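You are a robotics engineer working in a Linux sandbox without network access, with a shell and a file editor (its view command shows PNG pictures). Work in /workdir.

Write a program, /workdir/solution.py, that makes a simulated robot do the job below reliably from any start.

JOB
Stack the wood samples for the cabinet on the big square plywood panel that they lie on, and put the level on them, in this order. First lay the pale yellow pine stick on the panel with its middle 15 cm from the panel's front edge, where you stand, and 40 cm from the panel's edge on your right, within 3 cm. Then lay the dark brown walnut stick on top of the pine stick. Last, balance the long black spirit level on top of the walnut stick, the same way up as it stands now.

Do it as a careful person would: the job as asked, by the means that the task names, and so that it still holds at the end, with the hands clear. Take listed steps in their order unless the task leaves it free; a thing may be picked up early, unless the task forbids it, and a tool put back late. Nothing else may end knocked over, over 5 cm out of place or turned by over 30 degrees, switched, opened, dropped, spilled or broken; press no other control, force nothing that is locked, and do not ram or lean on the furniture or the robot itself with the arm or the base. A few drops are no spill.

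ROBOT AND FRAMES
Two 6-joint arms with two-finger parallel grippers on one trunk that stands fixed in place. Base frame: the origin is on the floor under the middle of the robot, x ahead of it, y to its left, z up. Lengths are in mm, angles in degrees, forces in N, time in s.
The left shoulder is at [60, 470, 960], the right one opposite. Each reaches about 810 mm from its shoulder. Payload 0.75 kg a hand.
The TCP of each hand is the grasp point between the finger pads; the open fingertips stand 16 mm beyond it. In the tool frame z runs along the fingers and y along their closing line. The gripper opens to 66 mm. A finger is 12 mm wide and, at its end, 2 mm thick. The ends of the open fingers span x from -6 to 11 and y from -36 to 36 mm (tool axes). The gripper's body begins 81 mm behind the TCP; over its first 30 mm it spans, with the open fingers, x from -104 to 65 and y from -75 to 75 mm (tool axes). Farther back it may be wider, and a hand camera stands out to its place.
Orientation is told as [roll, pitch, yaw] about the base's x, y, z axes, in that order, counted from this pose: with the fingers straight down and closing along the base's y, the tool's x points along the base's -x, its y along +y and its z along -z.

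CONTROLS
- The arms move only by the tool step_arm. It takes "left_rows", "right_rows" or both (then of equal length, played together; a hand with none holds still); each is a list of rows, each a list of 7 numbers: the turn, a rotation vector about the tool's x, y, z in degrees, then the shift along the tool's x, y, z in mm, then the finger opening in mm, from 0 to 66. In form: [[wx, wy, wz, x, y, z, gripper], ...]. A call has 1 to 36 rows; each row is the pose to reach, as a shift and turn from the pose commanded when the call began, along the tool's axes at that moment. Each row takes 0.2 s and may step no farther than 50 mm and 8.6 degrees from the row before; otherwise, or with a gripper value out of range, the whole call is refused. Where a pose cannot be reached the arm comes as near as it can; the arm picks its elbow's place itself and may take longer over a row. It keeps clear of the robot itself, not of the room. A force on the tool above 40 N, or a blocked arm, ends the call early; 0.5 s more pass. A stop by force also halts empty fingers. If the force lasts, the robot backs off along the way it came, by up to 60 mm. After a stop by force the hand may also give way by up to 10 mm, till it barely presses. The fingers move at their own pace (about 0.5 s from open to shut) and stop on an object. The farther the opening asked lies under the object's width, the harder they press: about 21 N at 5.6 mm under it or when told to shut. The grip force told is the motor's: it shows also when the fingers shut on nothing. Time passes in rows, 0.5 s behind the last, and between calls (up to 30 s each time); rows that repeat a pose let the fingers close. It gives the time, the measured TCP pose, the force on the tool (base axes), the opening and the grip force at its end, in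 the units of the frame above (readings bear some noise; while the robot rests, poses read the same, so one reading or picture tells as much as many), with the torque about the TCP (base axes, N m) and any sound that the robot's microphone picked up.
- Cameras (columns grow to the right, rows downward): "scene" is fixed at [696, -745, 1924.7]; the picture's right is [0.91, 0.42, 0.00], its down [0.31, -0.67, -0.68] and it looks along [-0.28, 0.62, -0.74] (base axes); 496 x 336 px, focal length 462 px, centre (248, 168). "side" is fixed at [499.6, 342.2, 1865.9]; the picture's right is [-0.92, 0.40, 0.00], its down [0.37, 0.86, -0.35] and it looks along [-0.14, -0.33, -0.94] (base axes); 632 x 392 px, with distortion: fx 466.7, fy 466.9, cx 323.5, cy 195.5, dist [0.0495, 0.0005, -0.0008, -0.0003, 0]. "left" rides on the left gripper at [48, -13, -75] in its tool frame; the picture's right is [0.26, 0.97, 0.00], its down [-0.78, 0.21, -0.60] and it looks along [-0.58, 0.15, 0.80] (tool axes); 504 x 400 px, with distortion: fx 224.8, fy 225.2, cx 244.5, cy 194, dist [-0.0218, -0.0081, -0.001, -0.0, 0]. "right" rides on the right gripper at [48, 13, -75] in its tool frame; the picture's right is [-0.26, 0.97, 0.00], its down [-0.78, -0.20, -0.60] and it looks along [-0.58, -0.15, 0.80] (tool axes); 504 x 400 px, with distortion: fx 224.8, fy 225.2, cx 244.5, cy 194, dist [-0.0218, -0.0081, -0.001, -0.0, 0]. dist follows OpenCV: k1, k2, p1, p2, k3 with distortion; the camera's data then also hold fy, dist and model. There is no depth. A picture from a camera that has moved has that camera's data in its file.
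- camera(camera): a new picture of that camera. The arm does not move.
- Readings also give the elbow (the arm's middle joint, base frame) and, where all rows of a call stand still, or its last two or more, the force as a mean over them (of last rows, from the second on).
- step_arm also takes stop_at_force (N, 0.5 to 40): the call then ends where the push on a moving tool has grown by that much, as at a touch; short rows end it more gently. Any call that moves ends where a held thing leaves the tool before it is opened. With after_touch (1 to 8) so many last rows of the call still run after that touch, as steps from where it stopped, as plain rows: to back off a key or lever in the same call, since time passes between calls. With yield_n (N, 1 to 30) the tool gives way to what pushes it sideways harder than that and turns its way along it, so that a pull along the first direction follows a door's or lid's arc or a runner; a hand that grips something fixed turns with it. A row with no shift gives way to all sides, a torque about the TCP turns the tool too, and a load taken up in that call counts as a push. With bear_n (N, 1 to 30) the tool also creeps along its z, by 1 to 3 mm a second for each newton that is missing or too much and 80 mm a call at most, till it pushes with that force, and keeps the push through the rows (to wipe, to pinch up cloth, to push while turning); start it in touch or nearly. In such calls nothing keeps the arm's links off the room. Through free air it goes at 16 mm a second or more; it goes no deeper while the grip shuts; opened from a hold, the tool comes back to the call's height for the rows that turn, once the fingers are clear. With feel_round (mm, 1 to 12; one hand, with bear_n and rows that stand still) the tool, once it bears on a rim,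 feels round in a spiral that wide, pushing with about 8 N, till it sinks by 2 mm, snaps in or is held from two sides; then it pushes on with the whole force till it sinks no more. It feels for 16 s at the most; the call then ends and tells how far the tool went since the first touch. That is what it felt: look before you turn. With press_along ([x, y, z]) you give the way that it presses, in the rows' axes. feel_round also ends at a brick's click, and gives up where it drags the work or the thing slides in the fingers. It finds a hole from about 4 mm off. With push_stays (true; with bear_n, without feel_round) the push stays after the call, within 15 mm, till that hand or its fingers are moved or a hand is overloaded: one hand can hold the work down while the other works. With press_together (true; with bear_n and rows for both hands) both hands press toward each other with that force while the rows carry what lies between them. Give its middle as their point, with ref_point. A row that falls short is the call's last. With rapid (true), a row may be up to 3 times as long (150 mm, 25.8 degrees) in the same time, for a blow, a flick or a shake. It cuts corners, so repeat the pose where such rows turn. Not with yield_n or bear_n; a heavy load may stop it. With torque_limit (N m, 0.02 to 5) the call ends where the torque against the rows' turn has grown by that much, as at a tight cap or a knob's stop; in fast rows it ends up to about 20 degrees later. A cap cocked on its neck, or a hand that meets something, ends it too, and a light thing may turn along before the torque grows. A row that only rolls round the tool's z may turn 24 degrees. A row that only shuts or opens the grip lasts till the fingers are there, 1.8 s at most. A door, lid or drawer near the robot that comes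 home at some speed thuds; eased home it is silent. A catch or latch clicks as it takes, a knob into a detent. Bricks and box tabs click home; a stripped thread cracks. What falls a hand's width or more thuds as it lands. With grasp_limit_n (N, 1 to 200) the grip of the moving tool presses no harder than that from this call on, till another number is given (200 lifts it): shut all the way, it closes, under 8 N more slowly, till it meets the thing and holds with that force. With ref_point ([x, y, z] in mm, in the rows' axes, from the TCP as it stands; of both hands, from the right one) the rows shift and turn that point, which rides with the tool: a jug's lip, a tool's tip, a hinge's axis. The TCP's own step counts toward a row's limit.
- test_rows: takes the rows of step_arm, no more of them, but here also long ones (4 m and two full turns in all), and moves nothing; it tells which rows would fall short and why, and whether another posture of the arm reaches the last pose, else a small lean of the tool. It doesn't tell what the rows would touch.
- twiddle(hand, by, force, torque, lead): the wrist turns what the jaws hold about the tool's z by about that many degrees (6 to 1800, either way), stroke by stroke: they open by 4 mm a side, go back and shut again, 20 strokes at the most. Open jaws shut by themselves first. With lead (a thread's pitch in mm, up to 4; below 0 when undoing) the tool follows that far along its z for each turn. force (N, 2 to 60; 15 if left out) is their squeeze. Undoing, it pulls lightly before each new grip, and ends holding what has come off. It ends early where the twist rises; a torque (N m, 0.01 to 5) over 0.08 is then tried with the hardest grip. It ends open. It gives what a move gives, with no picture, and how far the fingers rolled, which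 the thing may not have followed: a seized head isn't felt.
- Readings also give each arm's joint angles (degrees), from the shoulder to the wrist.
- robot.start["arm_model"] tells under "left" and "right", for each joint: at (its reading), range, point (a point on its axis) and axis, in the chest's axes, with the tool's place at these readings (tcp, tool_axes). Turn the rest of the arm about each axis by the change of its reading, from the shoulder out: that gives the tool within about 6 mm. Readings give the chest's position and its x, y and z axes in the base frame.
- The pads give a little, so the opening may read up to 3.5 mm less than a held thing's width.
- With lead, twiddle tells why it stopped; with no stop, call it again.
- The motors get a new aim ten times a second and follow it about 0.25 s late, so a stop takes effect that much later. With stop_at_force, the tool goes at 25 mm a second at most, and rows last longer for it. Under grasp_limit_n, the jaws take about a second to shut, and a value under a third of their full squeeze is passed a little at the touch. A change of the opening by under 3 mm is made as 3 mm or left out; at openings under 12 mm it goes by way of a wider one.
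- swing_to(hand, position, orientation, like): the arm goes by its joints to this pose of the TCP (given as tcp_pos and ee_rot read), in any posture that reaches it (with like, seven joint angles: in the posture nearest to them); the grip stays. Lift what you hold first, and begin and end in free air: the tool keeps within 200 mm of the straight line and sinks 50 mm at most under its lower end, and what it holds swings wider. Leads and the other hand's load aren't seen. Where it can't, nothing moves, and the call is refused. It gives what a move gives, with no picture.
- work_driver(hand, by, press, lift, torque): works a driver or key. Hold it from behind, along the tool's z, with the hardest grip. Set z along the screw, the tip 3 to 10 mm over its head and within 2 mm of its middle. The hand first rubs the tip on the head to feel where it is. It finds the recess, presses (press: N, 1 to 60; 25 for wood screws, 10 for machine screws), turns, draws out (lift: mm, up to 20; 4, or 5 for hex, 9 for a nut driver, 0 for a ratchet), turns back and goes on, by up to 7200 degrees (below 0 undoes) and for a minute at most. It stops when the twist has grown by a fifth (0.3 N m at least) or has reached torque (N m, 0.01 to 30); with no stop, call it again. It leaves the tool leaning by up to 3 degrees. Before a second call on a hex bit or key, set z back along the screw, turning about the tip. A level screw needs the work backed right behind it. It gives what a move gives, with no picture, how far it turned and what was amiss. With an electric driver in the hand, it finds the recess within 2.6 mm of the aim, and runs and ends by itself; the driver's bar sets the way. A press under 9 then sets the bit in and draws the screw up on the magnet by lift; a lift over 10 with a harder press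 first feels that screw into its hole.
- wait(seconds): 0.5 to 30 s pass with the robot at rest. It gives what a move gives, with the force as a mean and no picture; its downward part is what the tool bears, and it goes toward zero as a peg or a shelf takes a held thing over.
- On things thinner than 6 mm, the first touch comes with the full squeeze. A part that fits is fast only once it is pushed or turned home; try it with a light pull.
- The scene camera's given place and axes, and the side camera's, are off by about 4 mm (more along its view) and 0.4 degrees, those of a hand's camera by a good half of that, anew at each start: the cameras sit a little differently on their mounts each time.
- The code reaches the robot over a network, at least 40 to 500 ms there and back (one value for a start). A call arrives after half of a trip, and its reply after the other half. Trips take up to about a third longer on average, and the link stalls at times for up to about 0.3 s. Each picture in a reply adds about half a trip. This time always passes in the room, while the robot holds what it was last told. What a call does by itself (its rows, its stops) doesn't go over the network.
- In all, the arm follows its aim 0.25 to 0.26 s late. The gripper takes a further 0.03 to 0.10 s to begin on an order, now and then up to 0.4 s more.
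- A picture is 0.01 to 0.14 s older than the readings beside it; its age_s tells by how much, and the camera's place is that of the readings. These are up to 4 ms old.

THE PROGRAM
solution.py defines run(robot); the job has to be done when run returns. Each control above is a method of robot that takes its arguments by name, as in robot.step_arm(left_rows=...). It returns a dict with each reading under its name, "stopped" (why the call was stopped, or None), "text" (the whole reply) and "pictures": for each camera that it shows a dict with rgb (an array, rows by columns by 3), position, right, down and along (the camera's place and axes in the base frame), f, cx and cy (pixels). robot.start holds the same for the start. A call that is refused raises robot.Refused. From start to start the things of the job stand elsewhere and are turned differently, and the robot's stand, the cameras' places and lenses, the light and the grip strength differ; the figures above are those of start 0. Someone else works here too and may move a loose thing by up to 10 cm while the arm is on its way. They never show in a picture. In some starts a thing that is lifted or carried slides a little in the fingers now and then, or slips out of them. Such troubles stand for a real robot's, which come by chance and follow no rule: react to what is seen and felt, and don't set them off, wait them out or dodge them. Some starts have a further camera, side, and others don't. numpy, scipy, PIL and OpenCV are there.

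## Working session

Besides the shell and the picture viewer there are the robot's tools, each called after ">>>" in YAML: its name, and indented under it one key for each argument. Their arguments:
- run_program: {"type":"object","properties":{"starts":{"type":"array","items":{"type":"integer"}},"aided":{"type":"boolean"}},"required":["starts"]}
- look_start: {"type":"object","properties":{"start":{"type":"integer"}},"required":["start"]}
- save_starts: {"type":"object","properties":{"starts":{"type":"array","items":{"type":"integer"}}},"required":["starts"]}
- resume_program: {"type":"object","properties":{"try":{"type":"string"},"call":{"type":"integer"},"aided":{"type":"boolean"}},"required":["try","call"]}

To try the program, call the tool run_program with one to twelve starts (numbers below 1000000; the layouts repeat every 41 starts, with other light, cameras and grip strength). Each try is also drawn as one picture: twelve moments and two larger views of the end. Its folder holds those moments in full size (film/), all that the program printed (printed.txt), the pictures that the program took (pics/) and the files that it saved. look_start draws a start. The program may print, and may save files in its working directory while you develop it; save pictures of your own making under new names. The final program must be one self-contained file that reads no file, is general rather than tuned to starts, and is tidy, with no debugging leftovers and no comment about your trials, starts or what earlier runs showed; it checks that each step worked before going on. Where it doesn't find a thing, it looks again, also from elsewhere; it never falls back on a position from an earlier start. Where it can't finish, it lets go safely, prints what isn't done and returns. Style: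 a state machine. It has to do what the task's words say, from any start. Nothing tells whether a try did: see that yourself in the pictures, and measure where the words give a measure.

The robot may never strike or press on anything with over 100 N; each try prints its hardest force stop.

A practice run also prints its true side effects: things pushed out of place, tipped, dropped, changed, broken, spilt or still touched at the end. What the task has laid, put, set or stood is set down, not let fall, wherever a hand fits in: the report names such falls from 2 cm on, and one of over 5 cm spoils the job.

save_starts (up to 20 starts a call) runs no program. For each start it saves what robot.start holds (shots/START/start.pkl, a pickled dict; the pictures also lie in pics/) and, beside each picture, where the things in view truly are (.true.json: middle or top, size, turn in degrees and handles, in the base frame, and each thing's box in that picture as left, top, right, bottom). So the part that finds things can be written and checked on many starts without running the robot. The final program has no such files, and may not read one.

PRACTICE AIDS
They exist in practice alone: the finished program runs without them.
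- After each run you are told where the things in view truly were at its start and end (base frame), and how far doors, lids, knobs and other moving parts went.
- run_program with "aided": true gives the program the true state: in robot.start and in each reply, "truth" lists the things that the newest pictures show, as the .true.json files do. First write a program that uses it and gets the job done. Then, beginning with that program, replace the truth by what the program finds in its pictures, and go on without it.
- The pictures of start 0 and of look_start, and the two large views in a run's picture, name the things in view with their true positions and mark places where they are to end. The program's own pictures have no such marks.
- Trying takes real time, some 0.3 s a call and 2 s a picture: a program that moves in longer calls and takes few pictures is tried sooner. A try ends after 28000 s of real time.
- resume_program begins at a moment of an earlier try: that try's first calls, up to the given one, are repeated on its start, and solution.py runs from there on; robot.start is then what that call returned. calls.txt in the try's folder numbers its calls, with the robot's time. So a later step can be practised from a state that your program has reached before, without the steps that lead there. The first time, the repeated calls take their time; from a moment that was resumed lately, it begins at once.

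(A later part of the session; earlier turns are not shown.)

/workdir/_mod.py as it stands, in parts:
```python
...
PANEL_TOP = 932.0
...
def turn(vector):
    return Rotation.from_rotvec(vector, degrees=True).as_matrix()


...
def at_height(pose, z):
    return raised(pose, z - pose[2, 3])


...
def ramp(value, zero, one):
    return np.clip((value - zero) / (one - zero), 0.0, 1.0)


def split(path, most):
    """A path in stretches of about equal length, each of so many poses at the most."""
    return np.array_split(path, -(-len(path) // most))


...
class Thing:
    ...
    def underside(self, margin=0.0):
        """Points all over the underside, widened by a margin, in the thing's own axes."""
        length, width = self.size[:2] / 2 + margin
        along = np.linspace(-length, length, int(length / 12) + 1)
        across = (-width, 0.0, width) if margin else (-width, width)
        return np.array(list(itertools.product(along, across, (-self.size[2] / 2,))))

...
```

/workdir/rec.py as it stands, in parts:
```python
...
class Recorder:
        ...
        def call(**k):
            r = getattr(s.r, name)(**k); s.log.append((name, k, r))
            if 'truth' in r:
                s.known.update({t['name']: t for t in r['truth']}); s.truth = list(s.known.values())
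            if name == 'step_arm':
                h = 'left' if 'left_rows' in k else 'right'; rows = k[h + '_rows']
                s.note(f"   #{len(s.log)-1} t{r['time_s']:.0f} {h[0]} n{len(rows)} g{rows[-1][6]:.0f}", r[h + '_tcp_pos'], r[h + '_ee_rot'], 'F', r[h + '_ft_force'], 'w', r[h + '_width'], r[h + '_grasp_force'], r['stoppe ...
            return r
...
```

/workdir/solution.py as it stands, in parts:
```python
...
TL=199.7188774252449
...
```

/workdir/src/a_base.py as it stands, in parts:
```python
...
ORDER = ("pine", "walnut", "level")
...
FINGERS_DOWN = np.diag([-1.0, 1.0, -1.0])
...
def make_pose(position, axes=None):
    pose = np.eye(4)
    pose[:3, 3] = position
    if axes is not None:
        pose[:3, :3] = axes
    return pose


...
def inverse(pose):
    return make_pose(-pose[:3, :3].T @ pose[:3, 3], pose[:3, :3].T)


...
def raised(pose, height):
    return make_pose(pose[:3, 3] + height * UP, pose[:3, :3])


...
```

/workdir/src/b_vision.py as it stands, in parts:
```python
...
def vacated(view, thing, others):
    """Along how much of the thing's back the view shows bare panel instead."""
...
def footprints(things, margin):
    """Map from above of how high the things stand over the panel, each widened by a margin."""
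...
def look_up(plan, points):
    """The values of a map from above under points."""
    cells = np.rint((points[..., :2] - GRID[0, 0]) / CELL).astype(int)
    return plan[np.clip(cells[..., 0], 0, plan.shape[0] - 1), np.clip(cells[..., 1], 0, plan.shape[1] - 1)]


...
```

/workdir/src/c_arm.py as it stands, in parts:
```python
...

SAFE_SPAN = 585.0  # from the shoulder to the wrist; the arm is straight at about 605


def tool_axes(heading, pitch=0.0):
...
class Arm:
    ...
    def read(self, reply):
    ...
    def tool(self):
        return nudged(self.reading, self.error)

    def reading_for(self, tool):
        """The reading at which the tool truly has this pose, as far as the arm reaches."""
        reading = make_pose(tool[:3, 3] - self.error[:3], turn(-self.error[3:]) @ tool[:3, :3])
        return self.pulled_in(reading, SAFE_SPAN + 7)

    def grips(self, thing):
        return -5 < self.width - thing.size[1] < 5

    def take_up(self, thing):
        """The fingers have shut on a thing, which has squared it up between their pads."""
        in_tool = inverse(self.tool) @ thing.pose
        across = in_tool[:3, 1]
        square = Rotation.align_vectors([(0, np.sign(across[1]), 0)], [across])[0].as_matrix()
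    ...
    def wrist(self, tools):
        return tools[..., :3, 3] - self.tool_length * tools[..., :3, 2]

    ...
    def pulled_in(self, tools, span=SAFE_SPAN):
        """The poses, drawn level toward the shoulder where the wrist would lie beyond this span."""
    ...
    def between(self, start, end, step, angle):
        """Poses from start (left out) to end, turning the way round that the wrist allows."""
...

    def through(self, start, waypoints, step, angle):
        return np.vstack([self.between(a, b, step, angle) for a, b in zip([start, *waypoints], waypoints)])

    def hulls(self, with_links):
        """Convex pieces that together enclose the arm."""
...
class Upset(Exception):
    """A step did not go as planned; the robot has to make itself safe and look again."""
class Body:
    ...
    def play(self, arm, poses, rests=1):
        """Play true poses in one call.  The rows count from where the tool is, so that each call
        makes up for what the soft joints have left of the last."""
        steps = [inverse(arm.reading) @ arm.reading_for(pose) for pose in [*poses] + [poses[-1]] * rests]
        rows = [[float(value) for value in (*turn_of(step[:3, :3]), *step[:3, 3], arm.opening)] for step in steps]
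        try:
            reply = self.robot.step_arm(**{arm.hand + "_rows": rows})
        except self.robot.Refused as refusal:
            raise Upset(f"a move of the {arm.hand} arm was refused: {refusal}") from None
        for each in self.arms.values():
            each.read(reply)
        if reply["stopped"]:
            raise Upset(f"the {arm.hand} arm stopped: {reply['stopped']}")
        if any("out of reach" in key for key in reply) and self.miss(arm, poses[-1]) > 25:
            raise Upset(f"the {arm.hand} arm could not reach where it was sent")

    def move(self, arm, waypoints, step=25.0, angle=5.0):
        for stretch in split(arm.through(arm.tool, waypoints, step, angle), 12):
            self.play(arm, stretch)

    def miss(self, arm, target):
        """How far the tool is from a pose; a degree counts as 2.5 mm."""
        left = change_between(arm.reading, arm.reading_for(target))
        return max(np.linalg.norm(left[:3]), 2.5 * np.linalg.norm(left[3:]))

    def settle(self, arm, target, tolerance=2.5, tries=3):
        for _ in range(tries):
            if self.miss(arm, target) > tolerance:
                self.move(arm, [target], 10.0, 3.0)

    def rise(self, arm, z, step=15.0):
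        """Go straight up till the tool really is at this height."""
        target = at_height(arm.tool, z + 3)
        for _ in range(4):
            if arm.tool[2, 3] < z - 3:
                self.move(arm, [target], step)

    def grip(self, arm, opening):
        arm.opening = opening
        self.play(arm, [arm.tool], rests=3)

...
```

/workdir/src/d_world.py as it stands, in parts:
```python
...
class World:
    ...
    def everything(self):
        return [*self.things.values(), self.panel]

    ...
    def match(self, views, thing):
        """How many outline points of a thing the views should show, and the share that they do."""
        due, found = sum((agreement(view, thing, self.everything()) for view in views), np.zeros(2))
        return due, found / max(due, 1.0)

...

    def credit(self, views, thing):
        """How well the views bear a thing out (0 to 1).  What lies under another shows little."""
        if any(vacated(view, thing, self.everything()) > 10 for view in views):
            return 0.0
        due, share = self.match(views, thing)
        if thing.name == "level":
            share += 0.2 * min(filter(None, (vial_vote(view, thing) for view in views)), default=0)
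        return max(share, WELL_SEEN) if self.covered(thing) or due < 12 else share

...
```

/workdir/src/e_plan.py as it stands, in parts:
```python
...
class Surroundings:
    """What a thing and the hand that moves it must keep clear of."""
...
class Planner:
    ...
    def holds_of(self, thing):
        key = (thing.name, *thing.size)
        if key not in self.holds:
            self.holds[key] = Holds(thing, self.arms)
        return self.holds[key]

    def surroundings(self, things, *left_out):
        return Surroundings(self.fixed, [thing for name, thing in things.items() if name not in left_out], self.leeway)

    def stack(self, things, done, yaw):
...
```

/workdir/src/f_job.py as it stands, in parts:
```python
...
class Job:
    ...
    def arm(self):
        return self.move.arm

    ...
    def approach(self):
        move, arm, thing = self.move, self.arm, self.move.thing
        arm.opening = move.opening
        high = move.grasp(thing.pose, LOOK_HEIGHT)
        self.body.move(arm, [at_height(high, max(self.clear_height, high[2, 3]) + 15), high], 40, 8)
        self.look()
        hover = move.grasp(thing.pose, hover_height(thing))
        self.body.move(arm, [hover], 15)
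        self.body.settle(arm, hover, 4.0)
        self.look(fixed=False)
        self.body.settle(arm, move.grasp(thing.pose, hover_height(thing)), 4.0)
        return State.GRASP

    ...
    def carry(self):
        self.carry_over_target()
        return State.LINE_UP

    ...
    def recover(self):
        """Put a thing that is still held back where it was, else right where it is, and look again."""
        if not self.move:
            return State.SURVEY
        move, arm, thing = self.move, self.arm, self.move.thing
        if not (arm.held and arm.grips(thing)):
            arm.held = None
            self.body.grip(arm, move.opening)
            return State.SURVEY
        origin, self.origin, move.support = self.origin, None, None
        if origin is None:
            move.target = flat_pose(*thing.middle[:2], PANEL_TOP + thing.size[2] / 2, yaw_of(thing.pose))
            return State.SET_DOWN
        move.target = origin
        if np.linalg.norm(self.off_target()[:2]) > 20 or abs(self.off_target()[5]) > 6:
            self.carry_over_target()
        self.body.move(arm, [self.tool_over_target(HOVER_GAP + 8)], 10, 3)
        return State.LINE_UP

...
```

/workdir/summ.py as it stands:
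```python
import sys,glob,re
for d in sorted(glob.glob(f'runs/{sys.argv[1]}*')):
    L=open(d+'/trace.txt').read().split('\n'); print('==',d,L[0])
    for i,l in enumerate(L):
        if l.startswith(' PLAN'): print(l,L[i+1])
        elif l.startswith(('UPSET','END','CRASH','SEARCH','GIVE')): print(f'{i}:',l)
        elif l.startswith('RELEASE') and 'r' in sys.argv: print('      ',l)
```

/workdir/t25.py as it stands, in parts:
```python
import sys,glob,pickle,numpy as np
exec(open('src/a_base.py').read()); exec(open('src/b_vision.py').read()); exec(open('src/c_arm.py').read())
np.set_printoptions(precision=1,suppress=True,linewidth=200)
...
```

```bash
cd /workdir && cat > exp3.py <<'EOF'

def run(robot):
    global SAFE_SPAN
    np.set_printoptions(precision=1, suppress=True, linewidth=220, floatmode='fixed')
    class A(Arm):
        def __init__(s):
            s.hand='right'; s.shoulder=np.array([60,-470,960.]); s.upper=306; s.fore=300; s.tool_length=TL; s.error=np.zeros(6); s.held=None; s.opening=0.0
    class B(Body):
        def __init__(s): s.robot=robot; s.arms={'right':a}
    a=A(); a.read(robot.start); b=B()
    def span(p): return np.linalg.norm(a.wrist(p)-a.shoulder)
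    base=make_pose((517.9,-85.9,990),Rotation.from_euler('xyz',[0.1,-37.4,92.4],degrees=True).as_matrix()@FINGERS_DOWN)
    for sp,step in ((585,15),(585,7),(577,15),(569,15)):
        res=[]
        for rep in range(4):
            SAFE_SPAN=585
            try: b.move(a,[raised(base,20)],15); b.move(a,[base],5); b.settle(a,base)
            except Upset: res.append('downstop')
            SAFE_SPAN=sp
            try: b.rise(a,1097,step); res.append('ok s%.0f'%span(a.reading))
            except Upset as u: res.append('STOP z%.0f s%.0f'%(a.reading[2,3],span(a.reading)))
        print(sp,step,res,a.width)
EOF
python - <<'EOF'
src=''.join(open(f'src/{f}').read() for f in ('a_base.py','b_vision.py','c_arm.py'))+f'TL=199.72\n'+open('exp3.py').read()
open('solution.py','w').write(src)
EOF
```

```text
(no output)
```

>>> resume_program:
  try: "014_start59"
  call: 122

```text
start 59: the program ran to its end; ended at 387 s after 93 calls; force stops 2, the hardest at 40 N; side effects: level is still touched; picture: runs/016_start59/film.png
truly, at the start (base frame, mm): pine offcut middle [509.0, 258.0, 955.0], turned -90.0 degrees; square plywood panel middle [1014.0, 339.0, 926.0], turned -89.0 degrees; walnut offcut middle [359.0, -87.0, 947.0], turned -61.0 degrees; spirit level middle [517.0, -49.0, 955.0], turned -89.0 degrees; tape measure middle [450.0, 330.0, 965.0], turned -90.0 degrees
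truly, at the end (base frame, mm): pine offcut middle [404.0, -38.0, 955.0], turned -161.0 degrees; square plywood panel middle [1014.0, 339.0, 926.0], turned -89.0 degrees; walnut offcut middle [403.0, -37.0, 993.0], turned -70.0 degrees; spirit level middle [482.0, -72.0, 1075.0], turned -91.0 degrees; tape measure middle [450.0, 330.0, 965.0], turned -90.0 degrees
585 15 ['ok s591', 'ok s593', 'ok s592', 'ok s593'] 23.8
585 7 ['ok s593', 'STOP z1086 s593', 'STOP z1103 s592', 'ok s593'] 23.8
577 15 ['ok s584', 'ok s584', 'ok s584', 'ok s585'] 23.8
569 15 ['ok s576', 'ok s576', 'ok s576', 'ok s576'] 23.8
```

```bash
cd /workdir && python - <<'EOF'
import re
def sub(path, old, new, count=1):
    s=open(path).read(); assert s.count(old)>=1,(path,old); 
    if count==1: assert s.count(old)==1,(path,old,s.count(old))
    open(path,'w').write(s.replace(old,new))
A='src/c_arm.py'
sub(A,'''SAFE_SPAN = 585.0  # from the shoulder to the wrist; the arm is straight at about 605
''','''SAFE_SPAN = 585.0  # from the shoulder to the wrist; the arm is straight at about 605
STRETCHED = 550.0  # span from which the joints' friction can read as a force that stops the arm
''')
sub(A,'''        """The reading at which the tool truly has this pose, as far as the arm reaches."""
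        reading = make_pose(tool[:3, 3] - self.error[:3], turn(-self.error[3:]) @ tool[:3, :3])
        return self.pulled_in(reading, SAFE_SPAN + 7)
''','''        """The reading at which the tool truly has this pose, as far as the arm reaches.

        High over the things the exact place does not matter, so the arm stays more bent there.
        """
        reading = make_pose(tool[:3, 3] - self.error[:3], turn(-self.error[3:]) @ tool[:3, :3])
        return self.pulled_in(reading, SAFE_SPAN + 7 - 12 * ramp(tool[2, 3] - PANEL_TOP, 135, 155))

    @property
    def stretched(self):
        return np.linalg.norm(self.wrist(self.reading) - self.shoulder) > STRETCHED
''')
sub(A,'''    def through(self, start, waypoints, step, angle):
        return np.vstack([self.between(a, b, step, angle) for a, b in zip([start, *waypoints], waypoints)])

''','')
sub(A,'''        """Play true poses in one call.  The rows count from where the tool is, so that each call
        makes up for what the soft joints have left of the last."""
''','''        """Play true poses in one call; False if a stretched arm has stopped on force.

        The rows count from where the tool is, which makes up for what the soft joints left of the last call.
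        """
''')
sub(A,'''        if reply["stopped"]:
            raise Upset(f"the {arm.hand} arm stopped: {reply['stopped']}")
        if any("out of reach" in key for key in reply) and self.miss(arm, poses[-1]) > 25:
            raise Upset(f"the {arm.hand} arm could not reach where it was sent")

    def move(self, arm, waypoints, step=25.0, angle=5.0):
        for stretch in split(arm.through(arm.tool, waypoints, step, angle), 12):
            self.play(arm, stretch)
''','''        if reply["stopped"] and not ("force" in reply["stopped"] and arm.stretched):
            raise Upset(f"the {arm.hand} arm stopped: {reply['stopped']}")
        if any("out of reach" in key for key in reply) and self.miss(arm, poses[-1]) > 25:
            raise Upset(f"the {arm.hand} arm could not reach where it was sent")
        return not reply["stopped"]

    def move(self, arm, target, step=25.0, angle=5.0, rests=1):
        """Go straight to a pose, and go on a few times if friction stops the arm on the way."""
        for _ in range(3):
            for first, *others in split(arm.between(arm.tool, target, step, angle), 12):
                if not self.play(arm, [*arm.between(arm.tool, first, step + 5, angle + 0.3), *others], rests):
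                    break
            else:
                return
        raise Upset(f"the {arm.hand} arm kept stopping on force")
''')
sub(A,'self.move(arm, [target], 10.0, 3.0)','self.move(arm, target, 10.0, 3.0)')
sub(A,'self.move(arm, [target], step)','self.move(arm, target, step)')
sub(A,'self.play(arm, [arm.tool], rests=3)','self.move(arm, arm.tool, rests=3)')
J='src/f_job.py'
s=open(J).read()
s=s.replace('''        self.body.move(arm, [at_height(high, max(self.clear_height, high[2, 3]) + 15), high], 40, 8)
''','''        self.body.move(arm, at_height(high, max(self.clear_height, high[2, 3]) + 15), 40, 8)
        self.body.move(arm, high)
''')
s,n=re.subn(r'body\.move\((self\.arm|arm), \[(.*)\](, [0-9][0-9., ]*)?\)\n',lambda m:'body.move(%s, %s%s)\n'%(m[1],m[2],m[3] or ''),s); print(n)
open(J,'w').write(s)
sub(J,'''        if not (arm.held and arm.grips(thing)):
            arm.held = None
            self.body.grip(arm, move.opening)
''','''        self.planner.shun(move)
        if not (arm.held and arm.grips(thing)):
            if arm.opening == 0:  # the fingers have missed the thing or lost it
                self.world.things.pop(thing.name, None)
            arm.held = None
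            self.body.grip(arm, move.opening)
''')
P='src/e_plan.py'
sub(P,'''    def surroundings(self, things, *left_out):
        return Surroundings(self.fixed, [thing for name, thing in things.items() if name not in left_out], self.leeway)
''','''    def shun(self, move):
        """Make the hold of a move that went wrong dearer, so that another is soon tried."""
        holds = self.holds_of(move.thing)
        same = np.array([arm is move.arm and np.allclose(tool, move.hold) for arm, tool in zip(holds.arms, holds.tools)])
        holds.lift_costs += 0.15 * same
        holds.drag_costs += 0.15 * same

    def surroundings(self, things, *left_out):
        others = [thing for name, thing in things.items() if name not in left_out]
        return Surroundings(self.fixed, others, self.leeway)
''')
W='src/d_world.py'
sub(W,'''    def credit(self, views, thing):
        """How well the views bear a thing out (0 to 1).  What lies under another shows little."""
        if any(vacated(view, thing, self.everything()) > 10 for view in views):
            return 0.0
        due, share = self.match(views, thing)
''','''    def floats(self, thing):
        """Whether nothing that is known bears the thing."""
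        below = look_up(footprints([other for other in self.things.values() if other.name != thing.name
                                    and other.top < thing.bottom + 5], 4), carry(thing.pose, thing.underside()))
        return thing.bottom > PANEL_TOP + below.max() + 5

    def credit(self, views, thing):
        """How well the views bear a thing out (0 to 1).  What lies under another shows little."""
        if any(vacated(view, thing, self.everything()) > 10 for view in views):
            return 0.0
        due, share = self.match(views, thing)
        share -= 0.2 * self.floats(thing)
''')
EOF
grep -n "body.move\|self.move(" src/*.py
```

```text
9
src/c_arm.py:200:                self.move(arm, target, 10.0, 3.0)
src/c_arm.py:207:                self.move(arm, target, step)
src/c_arm.py:211:        self.move(arm, arm.tool, rests=3)
src/f_job.py:71:            self.body.move(arm, arm.parked, 40, 8)
src/f_job.py:105:            self.body.move(arm, at_height(stretch[-1], height) @ inverse(arm.in_tool), 20, 3)
src/f_job.py:138:        self.body.move(arm, lookout, 40, 8)
src/f_job.py:166:        self.body.move(arm, at_height(high, max(self.clear_height, high[2, 3]) + 15), 40, 8)
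src/f_job.py:167:        self.body.move(arm, high)
src/f_job.py:170:        self.body.move(arm, hover, 15)
src/f_job.py:179:        self.body.move(arm, move.grasp(thing.pose, 12), 10)
src/f_job.py:180:        self.body.move(arm, grasp, 5)
src/f_job.py:194:            self.body.move(arm, at_height(stretch[-1], height), 10, 2)
src/f_job.py:223:                    self.body.move(self.arm, self.tool_over_target(gap), 10, 3)
src/f_job.py:276:        self.body.move(arm, self.tool_over_target(HOVER_GAP + 8), 10, 3)
```

```bash
cd /workdir && cat > ed.py <<'EOF'
def sub(path, old, new):
    s=open(path).read(); assert s.count(old)==1,(path,old,s.count(old))
    open(path,'w').write(s.replace(old,new))
A='src/c_arm.py'; J='src/f_job.py'; P='src/e_plan.py'; W='src/d_world.py'; V='src/b_vision.py'; B='src/a_base.py'
EOF
python - <<'EOF'
from ed import *
sub(A,'''        steps = [inverse(arm.reading) @ arm.reading_for(pose) for pose in [*poses] + [poses[-1]] * rests]
''','''        readings = [arm.reading] + [arm.reading_for(pose) for pose in [*poses] + [poses[-1]] * rests]
        steps = inverse(arm.reading) @ np.vstack([arm.between(a, b, 48, 8.4) for a, b in zip(readings, readings[1:])])
''')
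sub(A,'''            for first, *others in split(arm.between(arm.tool, target, step, angle), 12):
                if not self.play(arm, [*arm.between(arm.tool, first, step + 5, angle + 0.3), *others], rests):
                    break
            else:
                return
''','''            if all(self.play(arm, part, rests) for part in split(arm.between(arm.tool, target, step, angle), 12)):
                return
''')
sub(W,'''        """Whether nothing that is known bears the thing."""
        below = look_up(footprints([other for other in self.things.values() if other.name != thing.name
                                    and other.top < thing.bottom + 5], 4), carry(thing.pose, thing.underside()))
        return thing.bottom > PANEL_TOP + below.max() + 5
''','''        """Whether nothing bears the thing, though all that could is known."""
        lower = footprints([other for other in self.things.values() if other.top < thing.bottom + 5], 4)
        ground = PANEL_TOP + look_up(lower, carry(thing.pose, thing.underside())).max()
        return thing.bottom > ground + 5 and len(self.things) == len(ORDER)
''')
sub(W,'''        if any(vacated(view, thing, self.everything()) > 10 for view in views):
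            return 0.0
        due, share = self.match(views, thing)
        share -= 0.2 * self.floats(thing)
''','''        if self.floats(thing) or any(vacated(view, thing, self.everything()) > 10 for view in views):
            return 0.0
        due, share = self.match(views, thing)
''')
EOF
./build.sh noside && awk 'length>120{print FILENAME": "FNR": "length}' src/*.py
```

```text
src/e_plan.py: 130: 121
```

>>> run_program:
  starts: [57,59,62,65,66,67,68,69,70]
  aided: true

```text
start 57: the program ran to its end; ended at 399 s after 247 calls; force stops 0; side effects: none; picture: runs/017_start57/film.png
truly, at the start (base frame, mm): pine offcut middle [574.0, 220.0, 955.0], turned -90.0 degrees; square plywood panel middle [1114.0, 339.0, 926.0], turned -89.0 degrees; walnut offcut middle [490.0, -233.0, 947.0], turned 6.0 degrees; spirit level middle [576.0, -25.0, 955.0], turned 145.0 degrees
truly, at the end (base frame, mm): pine offcut middle [503.0, -31.0, 955.0], turned 150.0 degrees; square plywood panel middle [1114.0, 339.0, 926.0], turned -89.0 degrees; walnut offcut middle [508.0, -27.0, 993.0], turned 60.0 degrees; spirit level middle [509.0, -28.0, 1031.0], turned 59.0 degrees

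start 59: the program ran to its end; ended at 226 s after 145 calls; force stops 0; side effects: none; picture: runs/017_start59/film.png
truly, at the start (base frame, mm): pine offcut middle [509.0, 258.0, 955.0], turned -90.0 degrees; square plywood panel middle [1014.0, 339.0, 926.0], turned -89.0 degrees; walnut offcut middle [359.0, -87.0, 947.0], turned -61.0 degrees; spirit level middle [517.0, -49.0, 955.0], turned -89.0 degrees; tape measure middle [450.0, 330.0, 965.0], turned -90.0 degrees
truly, at the end (base frame, mm): pine offcut middle [404.0, -36.0, 955.0], turned -161.0 degrees; square plywood panel middle [1014.0, 339.0, 926.0], turned -89.0 degrees; walnut offcut middle [405.0, -32.0, 993.0], turned -71.0 degrees; spirit level middle [402.0, -28.0, 1031.0], turned -69.0 degrees; tape measure middle [450.0, 330.0, 965.0], turned -90.0 degrees

start 62: the program ran to its end; ended at 174 s after 128 calls; force stops 0; side effects: none; picture: runs/017_start62/film.png
truly, at the start (base frame, mm): pine offcut middle [496.0, 251.0, 955.0], turned -90.0 degrees; square plywood panel middle [1014.0, 339.0, 926.0], turned -89.0 degrees; walnut offcut middle [414.0, -255.0, 947.0], turned 81.0 degrees; spirit level middle [514.0, -58.0, 955.0], turned -91.0 degrees; tape measure middle [450.0, 330.0, 965.0], turned -90.0 degrees
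truly, at the end (base frame, mm): pine offcut middle [407.0, -32.0, 955.0], turned -159.0 degrees; square plywood panel middle [1014.0, 339.0, 926.0], turned -89.0 degrees; walnut offcut middle [406.0, -29.0, 993.0], turned 111.0 degrees; spirit level middle [404.0, -26.0, 1031.0], turned -68.0 degrees; tape measure middle [450.0, 330.0, 965.0], turned -90.0 degrees

start 65: the program ran to its end; ended at 383 s after 211 calls; force stops 0; side effects: none; picture: runs/017_start65/film.png
truly, at the start (base frame, mm): pine offcut middle [462.0, 93.0, 955.0], turned -90.0 degrees; square plywood panel middle [1064.0, 289.0, 926.0], turned -89.0 degrees; walnut offcut middle [577.0, -265.0, 947.0], turned 25.0 degrees; spirit level middle [506.0, -64.0, 955.0], turned -24.0 degrees; tape measure middle [500.0, 280.0, 965.0], turned -90.0 degrees
truly, at the end (base frame, mm): pine offcut middle [455.0, -83.0, 955.0], turned 140.0 degrees; square plywood panel middle [1064.0, 289.0, 926.0], turned -89.0 degrees; walnut offcut middle [457.0, -83.0, 993.0], turned 50.0 degrees; spirit level middle [459.0, -82.0, 1031.0], turned 50.0 degrees

start 66: the program ran to its end; ended at 689 s after 422 calls; force stops 13, the hardest at 40 N; side effects: level tipped; picture: runs/017_start66/film.png
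truly, at the start (base frame, mm): pine offcut middle [321.0, 44.0, 955.0], turned -90.0 degrees; square plywood panel middle [1014.0, 289.0, 926.0], turned -89.0 degrees; walnut offcut middle [372.0, -189.0, 947.0], turned 4.0 degrees; spirit level middle [580.0, -57.0, 955.0], turned 100.0 degrees; tape measure middle [450.0, 280.0, 965.0], turned -90.0 degrees
truly, at the end (base frame, mm): pine offcut middle [407.0, -78.0, 955.0], turned -59.0 degrees; square plywood panel middle [1014.0, 289.0, 926.0], turned -89.0 degrees; walnut offcut middle [406.0, -77.0, 993.0], turned 31.0 degrees; spirit level middle [564.0, -204.0, 944.0], turned 76.0 degrees; tape measure middle [450.0, 280.0, 965.0], turned -90.0 degrees
Not done: the level does not rest on the walnut stick. The last trouble was that the fingers did not get round the level.

start 67: the program ran to its end; ended at 158 s after 131 calls; force stops 0; side effects: none; picture: runs/017_start67/film.png
truly, at the start (base frame, mm): pine offcut middle [322.0, -146.0, 955.0], turned -90.0 degrees; square plywood panel middle [1014.0, -61.0, 926.0], turned -89.0 degrees; walnut offcut middle [411.0, -642.0, 947.0], turned -76.0 degrees; spirit level middle [538.0, -479.0, 955.0], turned -88.0 degrees; tape measure middle [450.0, -70.0, 965.0], turned -90.0 degrees
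truly, at the end (base frame, mm): pine offcut middle [405.0, -435.0, 955.0], turned -59.0 degrees; square plywood panel middle [1014.0, -61.0, 926.0], turned -89.0 degrees; walnut offcut middle [405.0, -438.0, 993.0], turned -149.0 degrees; spirit level middle [403.0, -440.0, 1031.0], turned -148.0 degrees

start 68: the program ran to its end; ended at 212 s after 154 calls; force stops 0; side effects: none; picture: runs/017_start68/film.png
truly, at the start (base frame, mm): pine offcut middle [391.0, 67.0, 955.0], turned -90.0 degrees; square plywood panel middle [1014.0, 289.0, 926.0], turned -89.0 degrees; walnut offcut middle [332.0, -175.0, 947.0], turned -78.0 degrees; spirit level middle [572.0, 16.0, 955.0], turned 96.0 degrees; tape measure middle [450.0, 280.0, 965.0], turned -90.0 degrees
truly, at the end (base frame, mm): pine offcut middle [402.0, -88.0, 955.0], turned -171.0 degrees; square plywood panel middle [1014.0, 289.0, 926.0], turned -89.0 degrees; walnut offcut middle [403.0, -87.0, 993.0], turned -80.0 degrees; spirit level middle [403.0, -87.0, 1031.0], turned 100.0 degrees

start 69: the program ran to its end; ended at 1312 s after 593 calls; force stops 4, the hardest at 40 N; side effects: level tipped; picture: runs/017_start69/film.png
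truly, at the start (base frame, mm): pine offcut middle [364.0, 154.0, 955.0], turned -90.0 degrees; square plywood panel middle [1064.0, 389.0, 926.0], turned -89.0 degrees; walnut offcut middle [473.0, -56.0, 947.0], turned -163.0 degrees; spirit level middle [638.0, -9.0, 955.0], turned -93.0 degrees; tape measure middle [500.0, 380.0, 965.0], turned -90.0 degrees
truly, at the end (base frame, mm): pine offcut middle [455.0, 18.0, 955.0], turned -171.0 degrees; square plywood panel middle [1064.0, 389.0, 926.0], turned -89.0 degrees; walnut offcut middle [450.0, 19.0, 993.0], turned -81.0 degrees; spirit level middle [721.0, -17.0, 944.0], turned -92.0 degrees; tape measure middle [500.0, 380.0, 965.0], turned -90.0 degrees
Not done: the level does not rest on the walnut stick. The last trouble was that no way was found to bring the things to the stack.

start 70: the program ran to its end; ended at 244 s after 176 calls; force stops 0; side effects: none; picture: runs/017_start70/film.png
truly, at the start (base frame, mm): pine offcut middle [510.0, 149.0, 955.0], turned -90.0 degrees; square plywood panel middle [1064.0, 339.0, 926.0], turned -89.0 degrees; walnut offcut middle [454.0, -248.0, 947.0], turned 177.0 degrees; spirit level middle [474.0, -46.0, 955.0], turned -2.0 degrees; tape measure middle [500.0, 330.0, 965.0], turned -90.0 degrees
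truly, at the end (base frame, mm): pine offcut middle [450.0, -33.0, 955.0], turned -180.0 degrees; square plywood panel middle [1064.0, 339.0, 926.0], turned -89.0 degrees; walnut offcut middle [450.0, -32.0, 993.0], turned -89.0 degrees; spirit level middle [450.0, -29.0, 1031.0], turned -88.0 degrees; tape measure middle [500.0, 330.0, 965.0], turned -90.0 degrees
```

```bash
cd /workdir && python summ.py 017 | cut -c1-200
```

```text
== runs/017_start57 cameras ['scene']
7: SEARCH 
 PLAN 30.4s     pine L lift s0 p34 r0 o66/66 (574,228,0)->(395,-50,-75) z87 c1.8
 PLAN 18.1s     level L drag s-206 p18 r0 o54/54 (577,-20,-35)->(535,150,-30) z0 c1.0
 PLAN 18.4s     pine R lift s0 p34 r0 o66/66 (394,-51,104)->(504,-29,59) z42 c1.5
 PLAN 8.6s     walnut R lift s-18 p34 r0 o62/62 (490,-230,6)->(502,-26,59) z87 c1.7
 PLAN 3.8s     level L lift s0 p24 r0 o54/54 (536,152,-30)->(395,50,-90) z116 c1.6
 PLAN 1.0s     level R lift s-18 p34 r0 o54/54 (395,49,90)->(507,-22,60) z118 c2.3
324: END moves 6 upsets 0
== runs/017_start59 cameras ['scene']
7: SEARCH 
 PLAN 6.0s     walnut R drag s18 p0 r0 o62/62 (365,-91,-60)->(325,-200,-59) z0 c0.9
 PLAN 2.1s     pine L lift s0 p24 r0 o66/66 (512,254,0)->(410,-35,-70) z86 c2.2
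 PLAN 0.7s     walnut R lift s0 p24 r0 o62/62 (324,-204,121)->(410,-40,109) z87 c1.5
 PLAN 0.8s     level R lift s-36 p34 r0 o54/54 (522,-53,91)->(410,-36,109) z118 c2.4
194: END moves 4 upsets 0
== runs/017_start62 cameras ['scene']
7: SEARCH 
 PLAN 1.9s     pine L lift s18 p24 r0 o66/66 (490,258,0)->(398,-25,-70) z87 c2.0
 PLAN 1.0s     walnut R lift s0 p24 r0 o62/62 (407,-249,80)->(400,-26,110) z88 c1.6
 PLAN 1.1s     level R lift s-36 p34 r0 o54/54 (507,-52,88)->(400,-23,110) z118 c2.3
165: END moves 3 upsets 0
== runs/017_start65 cameras ['scene']
7: SEARCH 
 PLAN 15.0s     level L drag s-206 p18 r0 o54/54 (504,-55,-24)->(465,0,-14) z0 c1.0
 PLAN 1.7s     level R drag s-206 p0 r14 o54/54 (464,1,-14)->(465,-200,29) z0 c1.3
 PLAN 1.1s     pine L drag s-55 p18 r0 o66/66 (457,105,0)->(360,-50,-59) z0 c1.2
 PLAN 1.0s     pine R lift s0 p24 r0 o66/66 (361,-55,120)->(450,-74,50) z42 c1.3
 PLAN 0.9s     walnut R lift s0 p24 r0 o62/62 (575,-257,24)->(451,-74,50) z88 c1.3
 PLAN 1.3s     level R lift s-18 p24 r0 o54/54 (463,-203,29)->(453,-74,50) z118 c1.4
284: END moves 6 upsets 0
== runs/017_start66 cameras ['scene']
6: SEARCH 
 PLAN 2.0s     pine R lift s0 p34 r0 o66/66 (319,41,0)->(404,-83,29) z42 c1.6
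 PLAN 1.1s     walnut R lift s18 p12 r0 o62/62 (372,-191,4)->(406,-80,31) z87 c1.4
 PLAN 0.9s     level R drag s-206 p18 r-14 o54/54 (580,-57,100)->(535,-200,75) z0 c1.5
 PLAN 1.0s     level R lift s0 p24 r0 o54/54 (531,-200,76)->(405,-78,31) z118 c1.3
176: UPSET the right arm stopped: stopped in row 8 (right hand): the held thing left the tool; the commanded pose is now the measured one
184: SEARCH 
 PLAN 0.9s     level R lift s-18 p24 r0 o54/54 (574,-210,76)->(404,-79,30) z118 c1.5
207: UPSET the fingers did not get round the level
 PLAN 0.7s     level R lift s0 p34 r0 o54/54 (574,-209,76)->(405,-78,31) z118 c1.5
232: UPSET the right arm stopped: stopped in row 4 (right hand): the force on the tool passed its limit at 40 N (the readings are from after the stop); the commanded pose is now the measured one
 PLAN 0.6s     level R lift s-36 p24 r0 o54/54 (575,-209,76)->(405,-78,31) z118 c1.6
258: UPSET the right arm stopped: stopped in row 4 (right hand): the force on the tool passed its limit at 40 N (the readings are from after the stop); the commanded pose is now the measured one
 PLAN 0.7s     level R lift s-18 p34 r0 o54/54 (575,-209,76)->(405,-78,31) z118 c1.6
282: UPSET the right arm stopped: stopped in row 3 (right hand): the force on the tool passed its limit at 40 N (the readings are from after the stop); the commanded pose is now the measured one
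 PLAN 0.8s     level R lift s-36 p34 r0 o54/54 (575,-209,76)->(405,-78,31) z118 c1.7
308: UPSET the right arm stopped: stopped in row 2 (right hand): the force on the tool passed its limit at 40 N (the readings are from after the stop); the commanded pose is now the measured one
 PLAN 0.8s     level R lift s18 p34 r0 o54/54 (575,-208,76)->(405,-78,31) z118 c1.7
332: UPSET the right arm stopped: stopped in row 4 (right hand): the force on the tool passed its limit at 40 N (the readings are from after the stop); the commanded pose is now the measured one
 PLAN 1.0s     level R lift s0 p24 r0 o54/54 (575,-208,76)->(405,-78,31) z118 c1.7
359: UPSET the fingers did not get round the level
 PLAN 1.0s     level R lift s0 p34 r0 o54/54 (575,-207,76)->(405,-78,31) z118 c1.7
386: UPSET the right arm stopped: stopped in row 2 (right hand): the force on the tool passed its limit at 40 N (the readings are from after the stop); the commanded pose is now the measured one
 PLAN 0.8s     level R lift s-18 p24 r0 o54/54 (576,-207,76)->(405,-78,31) z118 c1.7
414: UPSET the fingers did not get round the level
 PLAN 0.8s     level R lift s-36 p12 r0 o54/54 (576,-207,76)->(405,-78,31) z118 c1.7
445: UPSET the fingers did not get round the level
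 PLAN 0.7s     level R lift s-36 p24 r0 o54/54 (576,-207,76)->(405,-78,31) z118 c1.7
473: UPSET the right arm stopped: stopped in row 4 (right hand): the force on the tool passed its limit at 40 N (the readings are from after the stop); the commanded pose is now the measured one
 PLAN 0.7s     level R lift s-18 p34 r0 o54/54 (575,-207,76)->(405,-78,31) z118 c1.8
502: UPSET the right arm stopped: stopped in row 3 (right hand): the force on the tool passed its limit at 40 N (the readings are from after the stop); the commanded pose is now the measured one
 PLAN 0.7s     level R lift s-36 p34 r0 o54/54 (575,-206,76)->(405,-78,31) z118 c1.8
528: UPSET the right arm stopped: stopped in row 3 (right hand): the force on the tool passed its limit at 40 N (the readings are from after the stop); the commanded pose is now the measured one
 PLAN 0.7s     level R lift s18 p34 r0 o54/54 (575,-206,76)->(405,-78,31) z118 c1.8
556: UPSET the fingers did not get round the level
567: GIVE_UP 
568: END moves 18 upsets 15
== runs/017_start67 cameras ['scene']
6: SEARCH 
 PLAN 1.4s     pine R lift s0 p0 r0 o66/66 (325,-152,0)->(408,-442,29) z42 c1.2
 PLAN 0.7s     walnut R lift s0 p0 r0 o62/62 (415,-651,103)->(407,-444,30) z87 c1.3
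 PLAN 0.9s     level R lift s0 p0 r0 o54/54 (541,-487,91)->(409,-445,31) z118 c1.2
168: END moves 3 upsets 0
== runs/017_start68 cameras ['scene']
7: SEARCH 
 PLAN 1.5s     pine L lift s-36 p34 r0 o66/66 (393,61,0)->(407,-89,-80) z42 c1.8
 PLAN 1.0s     walnut R lift s0 p12 r0 o62/62 (335,-182,102)->(405,-94,99) z87 c1.1
 PLAN 1.0s     level R drag s-206 p18 r-14 o54/54 (575,10,96)->(500,-200,90) z0 c1.5
 PLAN 1.0s     level R lift s0 p24 r0 o54/54 (501,-203,90)->(405,-93,99) z118 c1.3
202: END moves 4 upsets 0
== runs/017_start69 cameras ['scene']
7: SEARCH 
 PLAN 1.6s     walnut R drag s-72 p18 r0 o62/62 (470,-59,16)->(360,-50,105) z0 c1.2
 PLAN 0.7s     pine L lift s-18 p24 r0 o66/66 (358,153,0)->(450,14,-50) z42 c1.4
 PLAN 1.0s     walnut L lift s0 p34 r0 o62/62 (362,-45,-74)->(449,12,-50) z88 c1.4
 PLAN 1.0s     level L drag s-206 p18 r28 o54/54 (636,-12,-93)->(535,100,-59) z0 c1.9
180: UPSET the level is not in the fingers
 PLAN 62.5s     walnut L lift s0 p34 r0 o62/62 (446,12,-50)->(535,100,-45) z42 c1.4
 PLAN 0.9s     level L drag s-206 p34 r41 o54/54 (692,-17,-95)->(605,350,-75) z0 c3.1
260: UPSET the fingers did not get round the level
 PLAN 44.4s     pine L lift s0 p34 r0 o66/66 (448,12,-50)->(450,14,-70) z42 c1.4
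 PLAN 10.9s     walnut L lift s0 p34 r0 o62/62 (530,103,-43)->(458,10,-70) z88 c1.5
 PLAN 2.3s     level R drag s-206 p18 r-28 o54/54 (696,-18,83)->(500,-200,45) z0 c2.1
404: UPSET the level is not in the fingers
 PLAN 0.8s     level L drag s-206 p18 r41 o54/54 (698,-17,-90)->(605,300,-75) z0 c3.0
437: UPSET the left arm stopped: stopped in row 2 (left hand): the held thing left the tool; the commanded pose is now the measured one
 PLAN 2.5s     level R drag s-206 p34 r-28 o54/54 (707,-18,87)->(500,-200,45) z0 c2.3
468: UPSET the fingers did not get round the level
 PLAN 0.7s     level L drag s-206 p34 r41 o54/54 (709,-18,-91)->(465,200,-30) z0 c3.7
497: UPSET the level is not in the fingers
 PLAN 53.9s     
509: SEARCH 
 PLAN 63.1s     
516: SEARCH 
 PLAN 54.0s     
523: SEARCH 
 PLAN 71.6s     
530: SEARCH 
 PLAN 1.8s     level R drag s-206 p34 r-28 o54/54 (720,-20,85)->(570,-100,75) z0 c2.4
557: UPSET the fingers did not get round the level
 PLAN 6.2s     walnut L lift s0 p34 r0 o62/62 (453,13,-71)->(360,0,-75) z42 c1.4
 PLAN 1.9s     pine L lift s0 p34 r0 o66/66 (458,10,-70)->(450,14,-80) z42 c1.4
 PLAN 0.9s     walnut L lift s0 p34 r0 o62/62 (364,-2,-74)->(452,14,-80) z88 c1.5
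 PLAN 0.9s     level R drag s-206 p18 r-41 o54/54 (722,-20,86)->(535,-100,90) z0 c2.9
751: UPSET the fingers did not get round the level
 PLAN 56.1s     
764: SEARCH 
 PLAN 62.1s     
771: SEARCH 
 PLAN 56.3s     
778: SEARCH 
 PLAN 46.8s     
785: SEARCH 
 PLAN 45.2s     
792: SEARCH 
 PLAN 45.9s     
799: SEARCH 
 PLAN 68.4s     
806: SEARCH 
 PLAN 62.1s     
813: SEARCH 
 PLAN 55.8s     
820: SEARCH 
 PLAN 50.6s     
827: SEARCH 
 PLAN 56.9s     
834: SEARCH 
835: GIVE_UP 
836: END moves 17 upsets 8
== runs/017_start70 cameras ['scene']
6: SEARCH 
 PLAN 1.5s     level L drag s-206 p0 r-14 o54/54 (469,-45,-2)->(325,100,-90) z0 c1.4
 PLAN 0.7s     pine L lift s-36 p34 r0 o66/66 (504,150,0)->(446,-31,-90) z42 c1.9
 PLAN 1.0s     walnut R lift s0 p34 r0 o62/62 (446,-248,-3)->(442,-32,90) z88 c1.7
 PLAN 0.8s     level R lift s-36 p34 r0 o54/54 (329,115,89)->(443,-31,91) z118 c1.7
224: END moves 4 upsets 0
```

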